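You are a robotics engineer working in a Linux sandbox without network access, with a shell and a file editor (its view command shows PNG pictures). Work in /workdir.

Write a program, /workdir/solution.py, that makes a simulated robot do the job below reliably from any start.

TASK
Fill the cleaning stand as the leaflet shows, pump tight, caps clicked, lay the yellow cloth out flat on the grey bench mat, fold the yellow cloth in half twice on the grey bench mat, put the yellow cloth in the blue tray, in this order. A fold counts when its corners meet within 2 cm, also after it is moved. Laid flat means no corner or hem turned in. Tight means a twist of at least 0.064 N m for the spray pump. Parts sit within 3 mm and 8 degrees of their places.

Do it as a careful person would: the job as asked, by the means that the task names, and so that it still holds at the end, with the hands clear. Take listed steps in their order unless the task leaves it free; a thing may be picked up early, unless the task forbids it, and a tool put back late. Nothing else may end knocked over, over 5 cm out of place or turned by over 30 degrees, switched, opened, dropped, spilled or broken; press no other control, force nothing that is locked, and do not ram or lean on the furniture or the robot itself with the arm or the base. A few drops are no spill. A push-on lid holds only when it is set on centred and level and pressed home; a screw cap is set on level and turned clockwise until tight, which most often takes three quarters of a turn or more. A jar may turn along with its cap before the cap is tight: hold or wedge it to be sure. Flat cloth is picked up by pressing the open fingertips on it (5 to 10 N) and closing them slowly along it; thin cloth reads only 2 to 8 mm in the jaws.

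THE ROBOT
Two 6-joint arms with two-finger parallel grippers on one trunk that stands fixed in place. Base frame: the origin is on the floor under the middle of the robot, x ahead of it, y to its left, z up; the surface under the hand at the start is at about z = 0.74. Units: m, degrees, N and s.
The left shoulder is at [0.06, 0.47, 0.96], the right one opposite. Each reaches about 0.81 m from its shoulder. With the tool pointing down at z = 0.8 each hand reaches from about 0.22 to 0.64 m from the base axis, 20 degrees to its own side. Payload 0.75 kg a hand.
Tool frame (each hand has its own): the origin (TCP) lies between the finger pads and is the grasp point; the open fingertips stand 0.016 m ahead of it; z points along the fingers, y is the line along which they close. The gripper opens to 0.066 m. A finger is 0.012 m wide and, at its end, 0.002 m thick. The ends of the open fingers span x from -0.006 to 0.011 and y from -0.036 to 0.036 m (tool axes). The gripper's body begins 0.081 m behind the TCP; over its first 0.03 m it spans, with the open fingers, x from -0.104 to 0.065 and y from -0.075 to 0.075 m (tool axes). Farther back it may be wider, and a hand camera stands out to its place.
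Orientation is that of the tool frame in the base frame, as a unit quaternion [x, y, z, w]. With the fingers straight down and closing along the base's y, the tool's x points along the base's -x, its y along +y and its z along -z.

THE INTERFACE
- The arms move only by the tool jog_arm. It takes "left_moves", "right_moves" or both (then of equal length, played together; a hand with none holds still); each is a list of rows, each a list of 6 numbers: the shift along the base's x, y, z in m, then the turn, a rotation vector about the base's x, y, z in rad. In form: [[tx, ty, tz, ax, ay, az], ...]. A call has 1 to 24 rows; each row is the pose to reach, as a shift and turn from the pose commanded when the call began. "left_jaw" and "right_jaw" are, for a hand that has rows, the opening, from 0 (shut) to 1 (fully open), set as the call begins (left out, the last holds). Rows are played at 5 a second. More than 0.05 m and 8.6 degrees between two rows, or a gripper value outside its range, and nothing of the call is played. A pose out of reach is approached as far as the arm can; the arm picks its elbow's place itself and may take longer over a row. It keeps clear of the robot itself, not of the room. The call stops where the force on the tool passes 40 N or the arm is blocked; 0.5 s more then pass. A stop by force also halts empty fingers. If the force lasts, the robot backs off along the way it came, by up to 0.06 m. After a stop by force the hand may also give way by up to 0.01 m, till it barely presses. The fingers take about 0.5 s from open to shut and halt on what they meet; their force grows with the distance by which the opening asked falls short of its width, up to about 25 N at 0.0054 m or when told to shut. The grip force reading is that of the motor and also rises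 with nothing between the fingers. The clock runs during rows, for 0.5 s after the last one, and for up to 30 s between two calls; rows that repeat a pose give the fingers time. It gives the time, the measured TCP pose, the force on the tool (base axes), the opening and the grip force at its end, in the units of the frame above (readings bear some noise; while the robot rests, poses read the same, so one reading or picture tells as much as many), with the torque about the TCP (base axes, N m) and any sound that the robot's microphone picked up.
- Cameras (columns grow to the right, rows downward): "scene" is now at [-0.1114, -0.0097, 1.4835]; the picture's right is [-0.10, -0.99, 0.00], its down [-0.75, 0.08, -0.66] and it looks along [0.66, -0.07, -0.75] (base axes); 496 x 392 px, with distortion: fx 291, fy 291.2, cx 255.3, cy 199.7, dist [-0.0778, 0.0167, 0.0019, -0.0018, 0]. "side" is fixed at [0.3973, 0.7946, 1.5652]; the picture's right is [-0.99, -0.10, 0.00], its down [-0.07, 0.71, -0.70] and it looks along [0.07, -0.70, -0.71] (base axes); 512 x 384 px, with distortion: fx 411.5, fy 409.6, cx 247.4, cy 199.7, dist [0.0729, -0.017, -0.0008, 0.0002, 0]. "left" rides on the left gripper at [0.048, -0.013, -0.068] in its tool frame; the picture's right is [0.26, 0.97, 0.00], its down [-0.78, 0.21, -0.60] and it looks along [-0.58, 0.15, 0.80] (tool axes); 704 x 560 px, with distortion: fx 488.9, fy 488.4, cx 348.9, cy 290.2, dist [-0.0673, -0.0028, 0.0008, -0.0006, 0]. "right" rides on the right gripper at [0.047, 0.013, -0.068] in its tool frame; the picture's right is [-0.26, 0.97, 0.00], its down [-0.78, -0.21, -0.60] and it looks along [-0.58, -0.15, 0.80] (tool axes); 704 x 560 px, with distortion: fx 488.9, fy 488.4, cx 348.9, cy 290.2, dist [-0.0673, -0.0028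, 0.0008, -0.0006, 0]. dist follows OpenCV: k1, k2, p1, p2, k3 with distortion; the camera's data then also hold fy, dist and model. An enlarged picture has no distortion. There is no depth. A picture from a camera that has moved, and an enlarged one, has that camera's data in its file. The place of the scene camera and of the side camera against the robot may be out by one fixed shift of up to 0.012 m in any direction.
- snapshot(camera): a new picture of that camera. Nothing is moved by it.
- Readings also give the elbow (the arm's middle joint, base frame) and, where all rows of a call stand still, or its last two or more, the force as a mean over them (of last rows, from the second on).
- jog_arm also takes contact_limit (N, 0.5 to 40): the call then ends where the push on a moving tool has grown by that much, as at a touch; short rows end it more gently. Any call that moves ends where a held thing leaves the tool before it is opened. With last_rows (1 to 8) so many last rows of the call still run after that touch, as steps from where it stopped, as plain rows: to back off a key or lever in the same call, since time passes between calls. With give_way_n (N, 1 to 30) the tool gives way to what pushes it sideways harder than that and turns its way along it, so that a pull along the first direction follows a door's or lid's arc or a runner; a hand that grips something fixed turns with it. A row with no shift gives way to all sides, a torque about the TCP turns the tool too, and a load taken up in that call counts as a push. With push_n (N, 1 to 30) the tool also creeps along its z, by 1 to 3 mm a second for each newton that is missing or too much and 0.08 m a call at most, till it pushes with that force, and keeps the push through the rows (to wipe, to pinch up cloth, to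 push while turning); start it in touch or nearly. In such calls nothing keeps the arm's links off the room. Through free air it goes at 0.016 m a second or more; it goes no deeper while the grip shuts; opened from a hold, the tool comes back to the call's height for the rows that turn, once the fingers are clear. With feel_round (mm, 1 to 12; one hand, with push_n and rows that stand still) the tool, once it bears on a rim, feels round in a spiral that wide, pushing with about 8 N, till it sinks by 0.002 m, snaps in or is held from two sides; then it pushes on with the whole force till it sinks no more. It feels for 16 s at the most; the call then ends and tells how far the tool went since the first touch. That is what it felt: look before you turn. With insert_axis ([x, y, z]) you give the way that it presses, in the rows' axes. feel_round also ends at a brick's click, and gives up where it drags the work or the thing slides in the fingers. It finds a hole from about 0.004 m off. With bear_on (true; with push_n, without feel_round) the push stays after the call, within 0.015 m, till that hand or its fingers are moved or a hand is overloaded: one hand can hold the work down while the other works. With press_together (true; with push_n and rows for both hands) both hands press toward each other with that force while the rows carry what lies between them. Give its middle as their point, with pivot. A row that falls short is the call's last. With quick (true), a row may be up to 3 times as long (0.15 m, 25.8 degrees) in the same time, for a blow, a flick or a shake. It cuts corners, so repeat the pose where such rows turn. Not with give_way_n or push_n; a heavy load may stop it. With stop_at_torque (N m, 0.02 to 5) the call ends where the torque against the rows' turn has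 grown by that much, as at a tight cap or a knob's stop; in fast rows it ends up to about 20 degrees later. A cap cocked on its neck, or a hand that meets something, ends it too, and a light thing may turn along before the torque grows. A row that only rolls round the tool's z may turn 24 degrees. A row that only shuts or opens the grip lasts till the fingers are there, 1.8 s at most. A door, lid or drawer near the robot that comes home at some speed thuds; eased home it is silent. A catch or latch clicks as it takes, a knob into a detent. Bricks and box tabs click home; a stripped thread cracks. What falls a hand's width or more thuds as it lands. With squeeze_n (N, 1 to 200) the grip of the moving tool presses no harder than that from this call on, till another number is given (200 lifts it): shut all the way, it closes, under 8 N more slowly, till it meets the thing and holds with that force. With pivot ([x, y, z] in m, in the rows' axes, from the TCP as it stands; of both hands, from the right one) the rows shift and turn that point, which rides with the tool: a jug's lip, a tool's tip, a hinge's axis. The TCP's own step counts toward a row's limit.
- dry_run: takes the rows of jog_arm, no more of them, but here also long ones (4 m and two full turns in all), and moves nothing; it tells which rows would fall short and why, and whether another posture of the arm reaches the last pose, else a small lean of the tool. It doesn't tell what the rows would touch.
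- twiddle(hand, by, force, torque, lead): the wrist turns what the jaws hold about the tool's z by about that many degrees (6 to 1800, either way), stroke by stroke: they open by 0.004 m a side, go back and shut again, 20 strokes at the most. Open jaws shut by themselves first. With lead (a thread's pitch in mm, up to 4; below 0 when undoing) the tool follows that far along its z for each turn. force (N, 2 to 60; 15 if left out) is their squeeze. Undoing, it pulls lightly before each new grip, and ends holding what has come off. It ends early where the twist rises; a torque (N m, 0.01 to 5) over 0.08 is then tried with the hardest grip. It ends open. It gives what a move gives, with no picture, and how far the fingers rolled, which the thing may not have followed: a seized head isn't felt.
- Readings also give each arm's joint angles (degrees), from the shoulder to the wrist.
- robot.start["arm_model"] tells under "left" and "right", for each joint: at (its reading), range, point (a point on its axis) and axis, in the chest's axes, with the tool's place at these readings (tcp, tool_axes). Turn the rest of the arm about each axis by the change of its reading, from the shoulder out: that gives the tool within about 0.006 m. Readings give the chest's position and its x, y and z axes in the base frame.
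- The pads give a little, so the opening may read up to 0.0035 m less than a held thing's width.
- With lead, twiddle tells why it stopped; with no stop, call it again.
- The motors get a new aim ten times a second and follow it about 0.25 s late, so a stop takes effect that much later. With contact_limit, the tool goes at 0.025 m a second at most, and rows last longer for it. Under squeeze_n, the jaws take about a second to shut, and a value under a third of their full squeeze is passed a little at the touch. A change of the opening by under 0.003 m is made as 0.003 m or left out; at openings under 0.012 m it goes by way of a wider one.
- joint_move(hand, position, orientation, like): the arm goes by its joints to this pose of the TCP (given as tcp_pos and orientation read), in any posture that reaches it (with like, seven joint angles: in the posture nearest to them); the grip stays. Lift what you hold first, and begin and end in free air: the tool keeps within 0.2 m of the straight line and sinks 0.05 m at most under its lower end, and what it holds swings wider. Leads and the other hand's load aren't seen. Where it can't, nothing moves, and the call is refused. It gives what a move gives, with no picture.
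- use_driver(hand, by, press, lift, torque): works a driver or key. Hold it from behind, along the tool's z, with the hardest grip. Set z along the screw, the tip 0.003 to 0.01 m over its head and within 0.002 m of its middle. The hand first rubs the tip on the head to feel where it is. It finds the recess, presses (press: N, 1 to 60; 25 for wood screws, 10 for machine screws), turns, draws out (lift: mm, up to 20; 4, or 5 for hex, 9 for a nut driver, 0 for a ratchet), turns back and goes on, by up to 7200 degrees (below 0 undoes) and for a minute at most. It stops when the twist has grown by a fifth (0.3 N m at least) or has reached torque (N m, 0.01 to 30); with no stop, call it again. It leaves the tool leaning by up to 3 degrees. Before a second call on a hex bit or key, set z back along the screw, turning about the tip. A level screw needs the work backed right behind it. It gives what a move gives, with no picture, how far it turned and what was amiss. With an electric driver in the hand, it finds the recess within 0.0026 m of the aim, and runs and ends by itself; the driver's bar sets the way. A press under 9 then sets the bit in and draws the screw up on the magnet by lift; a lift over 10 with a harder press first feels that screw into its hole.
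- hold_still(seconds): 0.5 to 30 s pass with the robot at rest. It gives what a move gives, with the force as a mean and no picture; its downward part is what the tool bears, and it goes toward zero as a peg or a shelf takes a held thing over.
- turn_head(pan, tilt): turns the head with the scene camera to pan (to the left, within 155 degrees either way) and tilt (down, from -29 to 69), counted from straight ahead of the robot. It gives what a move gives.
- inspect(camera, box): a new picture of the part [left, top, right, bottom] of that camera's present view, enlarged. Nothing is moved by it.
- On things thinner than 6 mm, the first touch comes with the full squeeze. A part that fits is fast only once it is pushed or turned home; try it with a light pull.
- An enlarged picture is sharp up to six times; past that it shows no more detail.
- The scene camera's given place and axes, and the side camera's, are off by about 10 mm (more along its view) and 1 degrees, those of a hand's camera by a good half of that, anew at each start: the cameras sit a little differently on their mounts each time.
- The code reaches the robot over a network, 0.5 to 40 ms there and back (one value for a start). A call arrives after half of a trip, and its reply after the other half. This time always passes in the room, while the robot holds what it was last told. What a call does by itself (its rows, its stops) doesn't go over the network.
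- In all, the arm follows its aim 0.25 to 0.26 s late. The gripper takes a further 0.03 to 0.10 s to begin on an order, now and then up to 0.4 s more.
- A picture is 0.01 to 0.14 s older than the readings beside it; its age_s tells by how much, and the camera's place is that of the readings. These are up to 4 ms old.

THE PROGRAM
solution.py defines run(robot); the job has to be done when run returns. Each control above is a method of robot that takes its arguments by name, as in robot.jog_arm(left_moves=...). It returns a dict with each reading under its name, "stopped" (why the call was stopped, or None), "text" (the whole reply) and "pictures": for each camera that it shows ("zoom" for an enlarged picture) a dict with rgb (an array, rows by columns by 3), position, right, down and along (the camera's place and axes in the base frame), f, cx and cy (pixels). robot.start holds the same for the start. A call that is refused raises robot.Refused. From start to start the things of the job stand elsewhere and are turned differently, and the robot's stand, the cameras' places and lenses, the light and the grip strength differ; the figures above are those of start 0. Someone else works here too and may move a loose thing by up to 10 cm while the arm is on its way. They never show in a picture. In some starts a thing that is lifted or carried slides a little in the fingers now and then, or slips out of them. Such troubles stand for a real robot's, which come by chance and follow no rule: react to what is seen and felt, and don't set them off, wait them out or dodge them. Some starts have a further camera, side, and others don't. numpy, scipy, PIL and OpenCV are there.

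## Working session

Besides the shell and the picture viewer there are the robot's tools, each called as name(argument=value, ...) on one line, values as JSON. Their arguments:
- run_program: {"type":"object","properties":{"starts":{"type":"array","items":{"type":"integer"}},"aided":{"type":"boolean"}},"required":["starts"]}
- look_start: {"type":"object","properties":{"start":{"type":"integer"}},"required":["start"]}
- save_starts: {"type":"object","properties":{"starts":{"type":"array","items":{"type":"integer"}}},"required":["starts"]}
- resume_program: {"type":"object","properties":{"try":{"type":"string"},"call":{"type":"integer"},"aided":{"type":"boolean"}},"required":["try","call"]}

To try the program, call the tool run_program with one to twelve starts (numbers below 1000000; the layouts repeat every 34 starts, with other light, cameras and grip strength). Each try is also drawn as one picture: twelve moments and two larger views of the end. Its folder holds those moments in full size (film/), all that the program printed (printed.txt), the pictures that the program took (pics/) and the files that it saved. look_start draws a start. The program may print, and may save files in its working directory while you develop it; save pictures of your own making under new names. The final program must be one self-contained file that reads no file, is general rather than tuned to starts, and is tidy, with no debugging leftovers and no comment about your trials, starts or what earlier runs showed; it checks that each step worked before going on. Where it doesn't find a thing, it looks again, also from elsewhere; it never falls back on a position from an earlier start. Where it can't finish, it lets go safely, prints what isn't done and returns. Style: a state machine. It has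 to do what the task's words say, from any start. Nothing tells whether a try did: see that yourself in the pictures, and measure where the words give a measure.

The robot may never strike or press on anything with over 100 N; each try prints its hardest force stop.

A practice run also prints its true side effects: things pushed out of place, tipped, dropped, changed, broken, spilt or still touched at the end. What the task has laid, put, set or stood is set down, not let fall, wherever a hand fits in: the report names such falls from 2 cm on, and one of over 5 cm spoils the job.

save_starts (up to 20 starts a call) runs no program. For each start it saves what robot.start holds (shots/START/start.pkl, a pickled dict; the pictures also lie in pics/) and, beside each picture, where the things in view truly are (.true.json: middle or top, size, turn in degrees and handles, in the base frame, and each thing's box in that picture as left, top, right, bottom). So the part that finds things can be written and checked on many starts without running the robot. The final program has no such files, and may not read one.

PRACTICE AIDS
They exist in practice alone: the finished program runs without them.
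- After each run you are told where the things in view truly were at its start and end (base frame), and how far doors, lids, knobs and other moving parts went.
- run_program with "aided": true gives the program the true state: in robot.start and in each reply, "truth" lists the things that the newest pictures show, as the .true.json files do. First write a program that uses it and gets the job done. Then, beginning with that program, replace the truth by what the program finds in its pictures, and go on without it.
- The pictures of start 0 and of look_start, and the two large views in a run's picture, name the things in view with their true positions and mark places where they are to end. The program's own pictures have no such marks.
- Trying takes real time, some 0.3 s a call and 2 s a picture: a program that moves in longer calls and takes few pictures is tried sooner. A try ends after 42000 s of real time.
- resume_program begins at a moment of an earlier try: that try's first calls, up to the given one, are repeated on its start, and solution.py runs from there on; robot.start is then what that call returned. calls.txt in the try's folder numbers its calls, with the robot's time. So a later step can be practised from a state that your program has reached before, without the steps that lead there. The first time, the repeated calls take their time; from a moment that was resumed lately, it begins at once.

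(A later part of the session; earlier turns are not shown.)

```bash
cd /workdir/dev; A=../runs/040_start98/img; B=../runs/041_start45/img; python3 mont.py /tmp/m.png 4 380 $A/0012.png $A/0044.png $A/0046.png $A/0073.png $B/0012.png $B/0045.png $B/0047.png $B/0074.png; python3 tn.py 040_98 8 12 hems
```

```text
[10 505s] hems -0.5 7.0 13.5
[12 508s] hems 33.5 24.0 11.5
```

View /tmp/m.png

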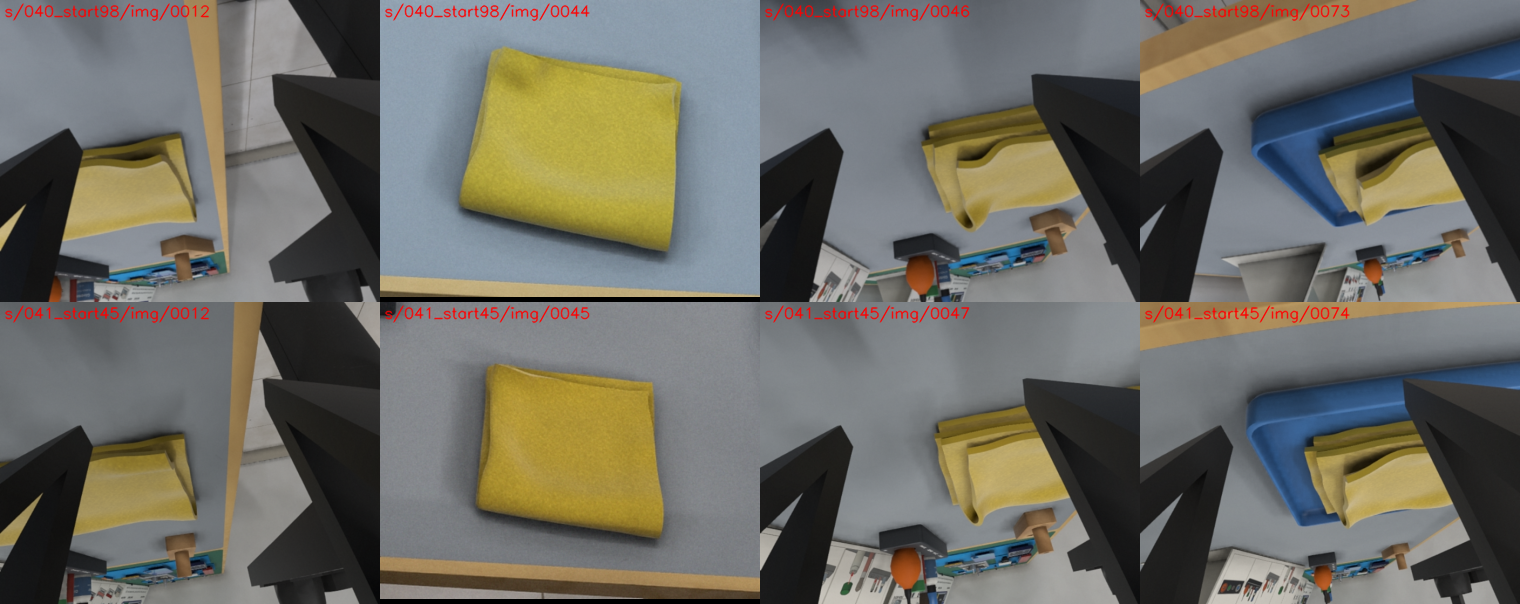

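```bash
cd /workdir; ls; wc -l parts/*; ls runs | tail -20
```

```text
dev
out
parts
parts_013
parts_014
parts_015
parts_016
parts_017
parts_020
parts_021
parts_024
parts_028
parts_036
pics
runs
shots
solution.py
start0
   210 parts/p00_base.py
    66 parts/p10_kin.py
    82 parts/p20_body.py
   179 parts/p30_calib.py
    61 parts/p31_fingers.py
   206 parts/p40_arm.py
   258 parts/p50_shapes.py
   151 parts/p55_things.py
   197 parts/p60_see.py
   221 parts/p65_bench.py
   149 parts/p70_plan.py
    41 parts/p72_mover.py
   367 parts/p75_stand.py
   174 parts/p80_outline.py
   707 parts/p85_cloth.py
   223 parts/p90_job.py
  3292 total
029_start45
030_start98
031_start45
032_start98
033_start45
034_start98
035_start98
036_start136
036_start147
036_start180
036_start207
036_start212
036_start229
036_start243
036_start250
036_start86
038_start98
039_start45
040_start98
041_start45
```

```bash
cd /workdir; cat parts/p80_outline*
```

```text
# ---------------------------------------------------------------- seeing the cloth

CLOTH_SIDE, LAYER = 0.30, 0.004
HEM_FOOT, LAYER_RISE = 0.002, 0.0058  # the height of the lowest hem's lower edge, and what each layer adds to the top
OUTLINE_STEP = 0.002


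def yellow_pixels(view):
    """The pixels that have the cloth's colour, or the paler one of its sheen."""
    redness, blueness, bright = np.moveaxis(tones(view), -1, 0)
    hue = (redness > -0.15) & (redness < 0.12 - 0.2 * blueness)
    sheen = cv2.erode((hue & (blueness < -0.2) & (bright > -0.4)).astype(np.uint8), np.ones((3, 3)))
    return cv2.morphologyEx(sheen | hue & (blueness < -0.4) & (bright > -1.8), cv2.MORPH_OPEN, np.ones((3, 3)))


def cloth_mask(view):
    """The pixels of the largest yellow patch."""
    count, labels, stats, _ = cv2.connectedComponentsWithStats(yellow_pixels(view))
    if count < 2 or stats[1:, cv2.CC_STAT_AREA].max() < 300:
        raise Trouble("the cloth is not in sight")
    return ndimage.binary_fill_holes(labels == 1 + stats[1:, cv2.CC_STAT_AREA].argmax())


class Corner:
    """A corner of the cloth's outline: where it is, the ways along its two edges, and how like a sewn corner it is."""

    def __init__(self, points, shown, index):
        self.index, self.place = index, points[index]
        near, far = (points.take(index + np.array([steps, -steps]), 0, mode="wrap") for steps in (5, 22))
        self.edges = unit(far - near)
        self.inward = unit(np.cross(UP, self.edges[0] - self.edges[1]))
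        tip_angle, angle = angle_between(*(near - self.place)), angle_between(*(far - self.place))
        self.quality = ramp(tip_angle, 140 * DEG, 100 * DEG) * ramp(angle, 135 * DEG, 100 * DEG)
        self.sharpness = ramp(angle, 80 * DEG, 50 * DEG)
        self.quality *= shown.take(index + np.arange(-10, 11), mode="wrap").all()


class Outline:
    """The cloth's outline, anticlockwise, as one picture shows it if the cloth lies so many layers high."""

    def __init__(self, view, layers=1):
        self.view, self.mask = view, cloth_mask(view)
        contours = cv2.findContours(self.mask.astype(np.uint8), cv2.RETR_EXTERNAL, cv2.CHAIN_APPROX_NONE)[0]
        pixels = ndimage.gaussian_filter1d(max(contours, key=len)[:, 0].astype(float), 1.2, 0, mode="wrap")
        foot = view.on_level(pixels, TABLE + HEM_FOOT)
        pixels, foot = (own[::int(np.sign(area_of(foot)))] for own in (pixels, foot))
        slope = (outward_normals(foot, 6) * (foot - view.pose.p)).sum(1) / (view.pose.p[2] - TABLE)
        points = view.on_level(pixels, TABLE + HEM_FOOT + ramp(slope, -0.1, 0.1) * (layers * LAYER_RISE - HEM_FOOT))
        run = np.r_[0, np.cumsum(length(np.diff(points[:, :2], axis=0)))]
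        self.points = np.array([np.interp(np.arange(0, run[-1], OUTLINE_STEP), run, axis) for axis in points.T]).T
        pixels, clear = view.project(self.points), ndimage.distance_transform_cdt(~view.hidden)
        self.shown = view.shows(pixels, 3) & ((view.pick(clear, pixels) * view.pixel_size(self.points) > 0.003) | ~view.hidden.any())
        self.points[:, 2] = TABLE + layers * LAYER
        self.layers, self.area, self.normals = layers, area_of(self.points), outward_normals(self.points, 3)
        bend = sum(self.bends(steps) for steps in (4, 8, 14)) / 3
        peaks = np.flatnonzero((bend == ndimage.maximum_filter1d(bend, 25, mode="wrap")) & (bend > 35 * DEG))
        self.corners = [Corner(self.points, self.shown, index) for index in peaks]

    def bends(self, steps):
        """How far the outline turns left at each point, taken over so many steps either way."""
        before, after = self.points - np.roll(self.points, steps, 0), np.roll(self.points, -steps, 0) - self.points
        return np.arctan2(np.cross(before, after)[:, 2], (before * after).sum(1))

    def run_between(self, first, second):
        """The length of the outline from one corner on to the other."""
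        return (second.index - first.index) % len(self.points) * OUTLINE_STEP

    def quad(self):
        """The four outermost points: near left, near right, far right, far left."""
        skew = cv2.minAreaRect(self.points[:, :2].astype(np.float32))[2]
        skew = ((skew + 45) % 90 - 45) * DEG
        return np.array([self.points[(self.points @ heading(skew + way * DEG)).argmax()] for way in (135, 225, 315, 45)])

    def hem_offset(self, corner, outward, along, reach, extent):
        """How far outside a corner its outermost hem runs, and how far along that way it first shows; or None."""
        off, run = (self.points - corner) @ outward, (self.points - corner) @ along
        on_hem = self.shown & (self.normals @ outward > 0.85) & (np.abs(off) < reach) & (-reach < run) & (run < extent)
        first = run[on_hem].min(initial=extent)
        on_hem &= run < first + 0.01 + 0.01 * self.layers
        return (np.quantile(off[on_hem], 0.8), max(first, 0)) if on_hem.sum() >= 4 else None

    def length_from(self, corner, way, aside):
        """How far from a corner the opposite edge lies, a little to that side; or None."""
        run, off = (self.points - corner) @ way, (self.points - corner) @ aside
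        on_edge = self.shown & (self.normals @ way > 0.7) & (np.abs(off - 0.035) < 0.025) & (run > 0.1)
        return np.median(run[on_edge]) if on_edge.sum() >= 3 else None

    def height_on_ray(self, eye, point):
        """Where the ray from another eye to a point of the table first meets this picture's cloth, from below; or None."""
        ray = point + np.outer(np.arange(0, 0.07, 0.002), (eye - point) / (eye - point)[2])
        pixels = self.view.project(ray)
        meets = self.view.pick(self.mask, pixels) & self.view.shows(pixels)
        return ray[meets.argmax()] if meets.any() else None


def corner_near(outlines, place, inward, reach, least_quality=0.15):
    """Where the outlines have a corner that opens that way, within reach of the place; or None."""
    found = [corner.place for outline in outlines for corner in outline.corners
             if corner.quality > least_quality and length(corner.place - place) < reach and corner.inward @ inward > 0.8]
    return np.mean(found, 0) if found else None


def square_corners(outlines, guesses, inwards, reach, extent):
    """Square corners where most outlines show their hems, and how many hems do; a pair of corners keeps its distance."""
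    own, along = np.eye(len(guesses)), unit(guesses[-1] - guesses[0])[:2]
    ties = np.r_[np.kron(0.01 * own, np.eye(2)), np.kron(np.diff(own, axis=0), [0.4 * along, 0.08 * along[::-1] * [1, -1]])]
    corners, hems = guesses, []
    for span in (reach, min(reach, 0.012)):
        hems = []
        for k, outline, side in itertools.product(range(len(own)), outlines, (-1, 1)):
            outward, way = rot_z(side * 135 * DEG) @ inwards[k], rot_z(side * 45 * DEG) @ inwards[k]
            hem = outline.hem_offset(corners[k], outward, way, span, extent + span - 0.012)
            if hem:
                hems.append(np.r_[np.kron(own[k], outward[:2]), hem[0]] / (1 + hem[1] / 0.02))
        rows = np.array([*np.pad(ties, [(0, 0), (0, 1)]), *hems])
        shifts = least_squares(lambda x: rows @ np.r_[x, -1] / MM, np.zeros(2 * len(own)), loss="soft_l1", f_scale=1.5).x
        corners = corners + np.pad(shifts.reshape(-1, 2), [(0, 0), (0, 1)])
    return corners, len(hems)


def hem_gap(view, corner, way, layers):
    """How far apart the layers' corners lie, by a picture from the side; way leads along the hems to that corner.

    Each hem shows as a dark band that ends at its corner. A top layer that lies to one side makes the pile look too high
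    or too low.
    """
    step = 0.0005
    run, rise = np.arange(-0.052, 0.025, step), np.arange(-0.012, 0.06, step)
    pixels = view.project(at_height(corner, TABLE) + run[:, None, None] * way + rise[:, None] * UP)
    cloth, light = view.pick(yellow_pixels(view), pixels) > 0, sample(tones(view)[..., 2], pixels)
    level, upright = (ndimage.uniform_filter1d(np.roll(light, -2, axis) - np.roll(light, 2, axis), 3, 1 - axis) for axis in (1, 0))
    edges = level * np.roll(cloth, 2, 1) * ((np.abs(upright) < 1.45 * level) | (run < -0.05)[:, None])
    start = view.shows(pixels)[:, rise < 0.035].all(1).argmax()
    top = follow_edge(edges[start:, 2:-2], np.sum(rise < 0.045))
    if not top:
        return np.inf
    foot = np.where(cloth.any(1), cloth.argmax(1), len(rise))
    lowest_end = start + np.argmax(foot[start + 4:] - foot[start:-4] > 5) + 3
    farthest = np.flatnonzero(cloth[:, :max(top[-1], foot[start] + 40)].any(1))[-1]
    along = (farthest - min(start + len(top), lowest_end)) * step + 0.001
    pile = (min(top) + 2 - foot[max(lowest_end - 16, start)]) * step
    note("  hems", (farthest - start - len(top)) * step * 1e3, (farthest - lowest_end) * step * 1e3, pile * 1e3)
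    return np.hypot(along, 2 * max(abs(pile - layers * LAYER_RISE) - 0.004, 0))


def follow_edge(edges, highest):
    """The heights, column by column, of the highest edge that begins in the first columns, as far as it stays strong."""
    first = edges[:6, :highest].mean(0)
    peaks = np.flatnonzero((first > 0.13) & (first == ndimage.maximum_filter1d(first, 7)))
    heights, strengths = list(peaks[-1:]), list(first[peaks[-1:]])
    for column in edges[1:] if heights else []:
        height = np.clip(heights[-1], 1, len(column) - 2)
        height += column[height - 1:height + 2].argmax() - 1
        if column[height] < max(0.06, 0.4 * np.median(strengths[-20:])):
            break
        heights.append(height)
        strengths.append(column[height])
    while len(heights) > 1 and heights[-1] < heights[-2]:
        heights.pop()
    return heights


def sides_of(quad):
    """The lengths of the near, right, far and left side."""
    return length(np.roll(quad, -1, 0) - quad)


def area_of(points):
    """The area inside a closed line; below zero where it runs clockwise."""
    return np.cross(points, np.roll(points, -1, 0))[:, 2].sum() / 2


def outward_normals(points, steps):
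    return unit(np.cross(np.roll(points, -steps, 0) - np.roll(points, steps, 0), UP))
```

```bash
cd /workdir; sed -n 1,360p parts/p85_cloth.py
```

```text
# ---------------------------------------------------------------- holding the cloth

TIP = Pose(FINGERTIP, np.eye(3))
PEEK = Pose([0.028, 0, -0.09], np.eye(3))
# How far a hand with the cloth in it may lean outward from its shoulder and sideways, the least first.
LEANS = sorted(itertools.product(np.arange(-24, 77, 4) * DEG, np.arange(-32, 33, 8) * DEG),
               key=lambda lean: np.hypot(lean[0], 1.5 * lean[1]))
SIDE = {"left": 1, "right": -1}
AHEAD, LEFT = np.eye(3)[:2]
LEAST_GAP, GOOD_GAP = 0.036, 0.06  # between the two arms
PINCH_STEP = {1: 0.003, 2: 0.0105, 4: 0.015}  # by how much the finger on so many layers stands higher than the one beside them
PINCH_CREEP = {1: 0, 2: 0.012, 4: 0}


def cheapest(planner, options):
    """The plan, without its cost, for the best of the options; the planner raises Trouble where it finds none."""
    plans = []
    for option in options:
        with suppress(Trouble):
            plans.append(planner(*option))
    if not plans:
        raise Trouble("the cloth is out of reach")
    return min(plans, key=lambda plan: plan[0])[1:]


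def gap_between(points, others):
    return min(cKDTree(points).query(others, distance_upper_bound=GOOD_GAP)[0].min(), GOOD_GAP)


def patch(corner, first, second):
    """Points all over the parallelogram that two sides span from a corner."""
    shares = np.linspace(0, 1, 16)
    return (corner + shares[:, None, None] * first + shares[:, None] * second).reshape(-1, 3)


class Pinch:
    """A hold on a hem: one fingertip starts a gap outside it, the other one a bite inside.

    With a gap below zero both start on the cloth, and take its top layer alone.
    """

    def __init__(self, hem, inward, bite, layers=1, gap=0.008):
        self.inward, self.layers, self.opening, self.step = inward, layers, bite + gap, PINCH_STEP[layers] * (gap > 0)
        self.spot = at_height(hem + inward * (bite - self.opening / 2), TABLE + 0.005 * layers * (gap < 0))
        self.creep = PINCH_CREEP[layers] * (gap > 0)
        self.tool, self.yaw, self.pinned = None, 0.0, None
        self.flap, self.beside = bite, 0.0

    def tool_at(self, yaw, tilt):
        """The tool with its open fingertips down, the outer one lower by the cloth's thickness."""
        R = tool_down(yaw, tilt)
        R = turn(np.cross(self.closing(R), UP) * self.step / self.opening) @ R
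        return Pose(at_height(self.spot - R @ FINGERTIP, self.spot[2] + fingertip_drop(R, self.opening)), R)

    def closing(self, R):
        """The way from the outer finger to the inner one."""
        return R[:, 1] * np.sign(R[:, 1] @ self.inward)

    def leaning(self, lean):
        """The tool's axes with its body that far over the cloth."""
        return turn(np.cross(UP, self.inward) * (self.step / self.opening + lean)) @ self.tool.R

    def shift(self, shift):
        self.spot, self.tool = self.spot + at_height(shift, 0), self.tool.shifted(at_height(shift, 0))


class Holder(Mover):
    """Takes hold of the cloth, carries it and lets it go."""

    def __init__(self, bench):
        super().__init__(bench)
        self.holding = []

    def look(self, layers=1):
        """The cloth's whole outline, with the hands out of the way."""
        self.park()
        rough = Outline(self.cell.view("scene"))
        view = self.cell.view("scene", rough.points, 0.04)
        self.bench.mark_cloth([view])
        return Outline(view, layers)

    def tip(self, hand):
        return self.cell.arms[hand].pose * TIP

    def arms_gap(self, poses, width):
        """How far the arms keep from each other, truly or as the robot reckons it from its readings."""
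        if len(poses) < 2:
            return np.inf
        read = {hand: forward(hand, self.cell.calibration.joints_for(hand, poses[hand])) for hand in HANDS}
        return min(gap_between(*(arm_skin(hand, both[hand], width) for hand in HANDS)) for both in (poses, read))

    def closing_room(self, tool, opening):
        """How far the line along which the fingertips close keeps from the things."""
        return self.bench.room(tool.world(FINGERTIP + np.outer(np.linspace(-0.5, 0.5, 9) * opening, LEFT)), ["cloth"]).min()

    def ways_to(self, hand, pinch, most_skew, end):
        """Costs, yaws and tool poses for a pinch, the plainest first; end is a place and a turn for the wrist to get to."""
        ways = [(abs(tilt) + abs(skew) * 45 / max(most_skew, 45), bearing(pinch.inward) + (skew + flip) * DEG, tilt * DEG)
                for skew in range(-most_skew, most_skew + 1, 15) for flip in (-90, 90) for tilt in range(-30, 46, 5)]
        for cost, yaw, tilt in sorted(ways):
            tool = pinch.tool_at(yaw, tilt)
            if (all(within_reach(hand, pose, 20 * DEG) for pose in (tool, tool * PEEK))
                    and self.closing_room(tool, pinch.opening) > 0.012):
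                first = inverse(hand, tool)[5]
                last = inverse(hand, Pose(end[0], tool_down(yaw + end[1])))[5] if end else first
                if max(abs(first), abs(last)) < 150 * DEG and abs(last - first) < np.pi:
                    room = self.bench.arm_room(hand, tool, pinch.opening, ["cloth"])
                    if room > 0.001 and self.bench.arm_room(hand, tool * PEEK, JAW_SPAN, ["cloth"]) > 0.008:
                        yield cost + posture_cost(hand, tool) + abs(last) / DEG / 10 + 15 * (room < 0.005), yaw, tool

    def plan_pinches(self, pinches, most_skew, ends=None):
        """Give the pinches the best tool poses that go together; returns what they cost."""
        ways = [[(*way, arm_skin(hand, way[2], pinch.opening)) for way in itertools.islice(
            self.ways_to(hand, pinch, most_skew, ends and ends[hand]), 8 if len(pinches) == 1 else 60)]
            for hand, pinch in pinches.items()]
        best = np.inf, None
        for choice in sorted(itertools.product(*ways), key=lambda choice: sum(way[0] for way in choice)):
            cost = sum(way[0] for way in choice)
            if cost < best[0] and (len(choice) == 1 or gap_between(choice[0][3], choice[1][3]) > LEAST_GAP):
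                gap = min(self.arms_gap({hand: way[2] * back for hand, way in zip(pinches, choice)}, width)
                          for back, width in ((UNTURNED, 0.045), (PEEK, JAW_SPAN)))
                cost += 1.5 * max(GOOD_GAP - gap, 0) / MM
                best = (cost, choice) if gap > LEAST_GAP and cost < best[0] else best
        if not best[1]:
            raise Trouble("the cloth is out of reach")
        for pinch, way in zip(pinches.values(), best[1]):
            pinch.yaw, pinch.tool = way[1:3]
        return best[0]

    def held_at(self, hand, tip, R):
        """The tool with its fingertips there that leans least from R, within reach and clear of the things."""
        outward = unit(at_height(tip - SHOULDER[hand], 0))
        for out, aside in LEANS:
            pose = Pose(tip, turn(np.cross(outward, UP) * out + outward * aside) @ R) * TIP.inverse()
            roll, pitch = inverse(hand, pose)[3:5]
            if (within_reach(hand, pose, 22 * DEG) and abs(roll) < 70 * DEG and 23 * DEG < pitch < 116 * DEG
                    and self.bench.arm_room(hand, pose, 0.025, ["cloth"]) > 0.003):
                return pose
        raise Trouble(f"the {hand} hand cannot hold the cloth where it has to")

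    def shifted_hold(self, hand, shift):
        """The tool with its fingertips shifted from where they are, or as near to that as the arm gets."""
        tip = self.tip(hand).shifted(shift)
        try:
            return self.held_at(hand, tip.p, tip.R)
        except Trouble:
            return pulled_in(hand, tip * TIP.inverse())

    def posed(self, pinches, tips, turning=0.0, lean=None):
        """Tool poses that have the pinched spots at these places, turned by that much; two hands lean apart.

        The hands are upright; with a lean over the cloth, they keep the sideways lean of the pinch instead.
        """
        middle = np.mean(list(tips.values()), 0)
        axes = {hand: tool_down(pinch.yaw) if lean is None else pinch.leaning(lean) for hand, pinch in pinches.items()}
        for apart in (12, 24, 36) if lean is None else (0, 8, 16):
            poses = {hand: self.held_at(hand, tips[hand], turn(np.cross(unit(middle - tips[hand]), UP) * apart * DEG)
                                        @ rot_z(turning) @ R) for hand, R in axes.items()}
            if self.arms_gap(poses, 0.02) > LEAST_GAP:
                return poses
        raise Trouble("the hands would come too near each other")

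    def sweep(self, waypoints, step=0.03):
        """Lead the fingertips straight from one set of tool poses to the next, and check that they keep the cloth."""
        if not waypoints:
            return
        arms = self.cell.arms
        paths = {hand: [arms[hand].pose] for hand in waypoints[0]}
        for poses in waypoints:
            legs = {hand: (path[-1] * TIP, poses[hand] * TIP) for hand, path in paths.items()}
            shares = max((eased(start.offset_to(end), step) for start, end in legs.values()), key=len)
            for hand, (start, end) in legs.items():
                paths[hand] += [start.toward(end, share) * TIP.inverse() for share in shares]
        self.cell.follow({hand: path[1:] for hand, path in paths.items()})
        note("  swept", [(hand, (arms[hand].pose.p - path[-1].p) * 1e3, arms[hand].width) for hand, path in paths.items()])
        if any(arms[hand].width < 0.0008 for hand in self.holding):
            raise Trouble("the cloth has slipped out of the fingers")

    def peek(self, pinches):
        """Go above the pinches with open fingers; returns the outline that each hand's camera sees."""
        self.park(set(HANDS) - set(pinches))
        self.travel({hand: pinch.tool * PEEK for hand, pinch in pinches.items()}, JAW_SPAN)
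        return {hand: Outline(self.cell.view(hand), pinch.layers) for hand, pinch in pinches.items()}

    def take(self, pinches):
        """Press the open fingertips on the cloth, close them along it and lift it a little."""
        cell, arms = self.cell, self.cell.arms
        if min(self.closing_room(pinch.tool, pinch.opening) for pinch in pinches.values()) < 0.008:
            raise Trouble("the fingers would catch more than the cloth")
        above = {z: {hand: pinch.tool.shifted(UP * z * MM) for hand, pinch in pinches.items()} for z in (70, 35, 20, 1)}
        cell.move_both(above[70], 0.03, {hand: pinch.opening for hand, pinch in pinches.items()}, squeeze_n=200)
        self.sweep([above[20]], 0.02)
        self.sweep([above[1]], 0.008)
        self.press_down(pinches)
        for hand, pinch in pinches.items():
            pinch.pinned = self.tip(hand).p + pinch.closing(arms[hand].pose.R) * arms[hand].width / 2
        self.holding = list(pinches)
        self.close_slowly(pinches)
        note("  pinched", [(hand, (arms[hand].pose.p - pinches[hand].tool.p) * 1e3, arms[hand].width) for hand in pinches])
        self.sweep([above[35]], 0.015)
        for hand in pinches:
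            if not arms[hand].anchored:
                cell.anchor(hand, arms[hand].pose.shifted(UP * 0.015))
        probe("taken")

    def press_down(self, pinches):
        """Push harder, a few newtons at a time, till the fingertips are down and sink no more."""
        arms, pressing = self.cell.arms, list(pinches)
        for _ in range(4):
            before = {hand: arms[hand].pose.p[2] for hand in pressing}
            self.cell.play({hand: [arms[hand].aim + arms[hand].pushing(-UP * 4)] for hand in pressing})
            note("  press", [(hand, (arms[hand].pose.p - pinches[hand].tool.p) * 1e3, arms[hand].force) for hand in pressing])
            pressing = [hand for hand in pressing if arms[hand].force[2] < 12
                        and not before[hand] - 0.0015 < arms[hand].pose.p[2] < pinches[hand].tool.p[2] + 0.002]
            if not pressing:
                break

    def close_slowly(self, pinches):
        """Shut the fingers in steps; on several layers the hand follows inward, lest the top one be dragged off the rest."""
        arms, solve = self.cell.arms, self.cell.calibration.joints_for
        steps = {hand: solve(hand, pinch.tool.shifted(pinch.inward * pinch.creep / 3)) - solve(hand, pinch.tool)
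                 for hand, pinch in pinches.items()}
        for share in (0.65, 0.3, 0):
            self.cell.play({hand: [arms[hand].aim + steps[hand]] * (1 if share else 2) for hand in pinches},
                           {hand: pinch.opening * share for hand, pinch in pinches.items()})

    def let_go(self, outward=np.zeros(3)):
        """Open the fingers, ease them off the held hem that way, and open them wide before they rise."""
        hands, self.holding = self.holding, []
        for wider, shift in ((0.024, outward * 0.006 + UP * 0.014), (0.022, UP * 0.055)):
            self.cell.grip({hand: self.cell.arms[hand].width + wider for hand in hands}, 2, squeeze_n=200)
            self.sweep([{hand: self.shifted_hold(hand, shift) for hand in hands}], 0.02)

    def put_down(self):
        """Lower whatever is held of the cloth, and let go of it."""
        hands, self.holding = [hand for hand in self.holding if self.cell.arms[hand].width > 0.0008], []
        if hands:
            self.sweep([{hand: self.shifted_hold(hand, UP * (TABLE + 0.03 - self.tip(hand).p[2])) for hand in hands}])
            self.holding = hands
            self.let_go()


# ---------------------------------------------------------------- spreading the cloth

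BITE, BESIDE = 0.035, 0.016
HANGING, HALF_HEM = CLOTH_SIDE - BITE, 0.13
NEAREST_HEM = PLATFORM_EDGE[0] + 0.085  # nearer to the robot than this, the hands cannot take a hem square
# The way of a single held corner, from the work place: high enough for the cloth to hang free, then down to its near left.
TRAIL = np.array([[0.15, 0, 0.42], [0.24, -0.12, 0.4], [0.18, -0.05, 0.27], [0.035, 0.125, 0.014]])


def turning_to_square(left, right):
    """How far two corners have to be turned to lie side by side."""
    return wrap(np.pi / 2 - bearing(left.place - right.place))


def laying_line(start, end, hanging):
    """Distances along the table and heights through which a hanging cloth is laid down taut, with a drag at first."""
    slack = max(start - end - hanging - 0.02, 0)
    return [(start, hanging + 0.002), (start - 0.028, hanging - 0.01), (start - slack - 0.06, hanging - 0.04),
            (end + 0.06, 0.06), (end, 0.014)]


class Spreader(Holder):
    """Gets the cloth flat by hanging it from two corners, or by drawing one corner out."""

    def __init__(self, bench):
        super().__init__(bench)
        self.chance = np.random.default_rng(0)
        self.best_area, self.vain_hangs, self.last_held = 0.0, 0, []

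    def near_edge(self):
        """How near to the robot the cloth may lie on the mat."""
        return max(self.bench.mat_point(0.008, 0)[0], NEAREST_HEM)

    def crowding(self, points):
        """How much the things crowd a cloth that covers these points."""
        return sum(max(0, 1 - thing.distance(points + UP * 0.01).min() / 0.04) ** 2 for thing in self.bench.others())

    def work_place(self):
        """The middle of the near hem, for a cloth that lies clear of the things and near to both hands."""
        square = patch(-LEFT * CLOTH_SIDE / 2, AHEAD * CLOTH_SIDE, LEFT * CLOTH_SIDE)
        near, tray = self.near_edge(), self.bench.things["tray"].pose.p
        places = [np.array([near + x, tray[1] + y, TABLE]) for x in (0, 0.01) for y in np.arange(0.24, 0.42, 0.005)]
        return min(places, key=lambda place: self.crowding(square + place) + abs(place[1]) - place[0])

    def is_spent(self, corner):
        return any(length(at_height(corner.place - spot, 0)) < 0.07 for spot in self.last_held)

    def choices(self, outline, place, stuck):
        """The corners and pairs of corners by which to take the cloth, each with its worth; any spot of the outline may do."""
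        spots = [Corner(outline.points, outline.shown, index) for index in range(0, len(outline.points), 20)]
        trust = {corner: (0.1 + 0.9 * corner.quality) * (0.35 if self.is_spent(corner) else 1) for corner in outline.corners}
        trust.update(dict.fromkeys(spots, 0.02))
        astray = ramp(length(outline.points.mean(0) - place - AHEAD * CLOTH_SIDE / 2), 0.08, 0.16)
        singles, pairs = [(0.00001, (spot,)) for spot in spots], []
        for corner in outline.corners:
            pull = at_height(place + LEFT * HALF_HEM - corner.place, 0)
            gain = astray * ramp(length(pull), 0.03, 0.1) * (1 - 0.5 * unit(pull) @ corner.inward) / 6
            gain *= ramp(outline.area / CLOTH_SIDE ** 2, 0.85, 0.65)
            singles.append((trust[corner] * (1 + corner.sharpness if stuck else gain + 0.0001), (corner,)))
        handy = ([corner for corner in trust if length(at_height(corner.place - SHOULDER[hand], 0)) < 0.69
                  and corner.place[0] > PLATFORM_EDGE[0] + 0.06] for hand in HANDS)
        for pair in itertools.product(*handy):
            gap, turning = length(pair[0].place - pair[1].place), abs(turning_to_square(*pair))
            if 0.12 < gap < 0.33 and turning < 125 * DEG:
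                run = min(outline.run_between(*pair), outline.run_between(*pair[::-1]))
                ease = 1 - 0.15 * turning - (pair[0].place[0] + pair[1].place[0]) / 2 + place[0]
                like_hem = 0.5 * gap + np.exp(-((run - CLOTH_SIDE) / 0.07) ** 2)
                pairs.append((trust[pair[0]] * trust[pair[1]] * ease * like_hem, pair))
        return singles + sorted(pairs, key=lambda option: -option[0])[:30]

    def open_up(self, outline, boldness):
        """Do the likeliest thing to get the cloth flat; with more boldness, unlikelier things get their turn.

        A cloth that stays small, however often it is hung up, is stuck in itself.
        """
        area, place = outline.area / CLOTH_SIDE ** 2, self.work_place()
        if area > self.best_area + 0.05:
            self.best_area, self.vain_hangs = area, 0
        stuck = self.vain_hangs >= (2 if area < 0.62 else 6)
        options = [(worth * np.exp(boldness * self.chance.normal()), corners)
                   for worth, corners in self.choices(outline, place, stuck)]
        for worth, corners in sorted(options, key=lambda option: -option[0]):
            try:
                pinches, waypoints = (self.plan_hang(place, *corners) if len(corners) == 2 else
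                                      cheapest(self.plan_drag, [(hand, place, *corners, stuck) for hand in HANDS]))
            except Trouble:
                continue
            note("  ACTION", worth, [(c.place[:2], c.quality) for c in corners], "stuck", stuck)
            self.take_spots(outline, corners, pinches)
            self.sweep(waypoints)
            if len(corners) == 2:
                self.vain_hangs += 1
                way = self.lay_out(pinches, place, turning_to_square(*corners), not all(map(self.is_spent, corners)))
            else:
                way, self.best_area = -AHEAD, 0.0
            self.last_held = [self.tip(hand).p + way * BITE for hand in self.holding]
            self.let_go(way)
            return
        raise Trouble("no corner of the cloth is within reach")

    def take_spots(self, outline, corners, pinches):
        """Pinch the cloth where the hands' cameras find these corners of its outline, which may stand up from the table."""
        for (hand, near), corner in zip(self.peek(pinches).items(), corners):
            tip = corner.place + corner.inward * 0.006
            seen = near.height_on_ray(outline.view.pose.p, tip)
            if seen is None:
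                raise Trouble("the cloth is not where it was")
            pinches[hand].shift(seen - tip)
        self.take(pinches)

    def plan_drag(self, hand, place, corner, stuck):
        """One hand draws a corner to the near left of the work place; a stuck cloth is hung up on the way."""
        if stuck:
            return self.plan_trail(hand, place, Pinch(corner.place, corner.inward, self.chance.uniform(0.02, 0.03)), 15)
        goal, pinches = place + TRAIL[-1], {hand: Pinch(corner.place, corner.inward, 0.044)}
        turning = np.clip(wrap(bearing(corner.place - goal) - bearing(corner.inward)), -70 * DEG, 70 * DEG)
        cost, spot = self.plan_pinches(pinches, 90, {hand: (goal, turning)}), pinches[hand].spot
        rise = 0.03 + 0.12 * ramp(unit(goal - spot) @ corner.inward, 0, 0.7)
```

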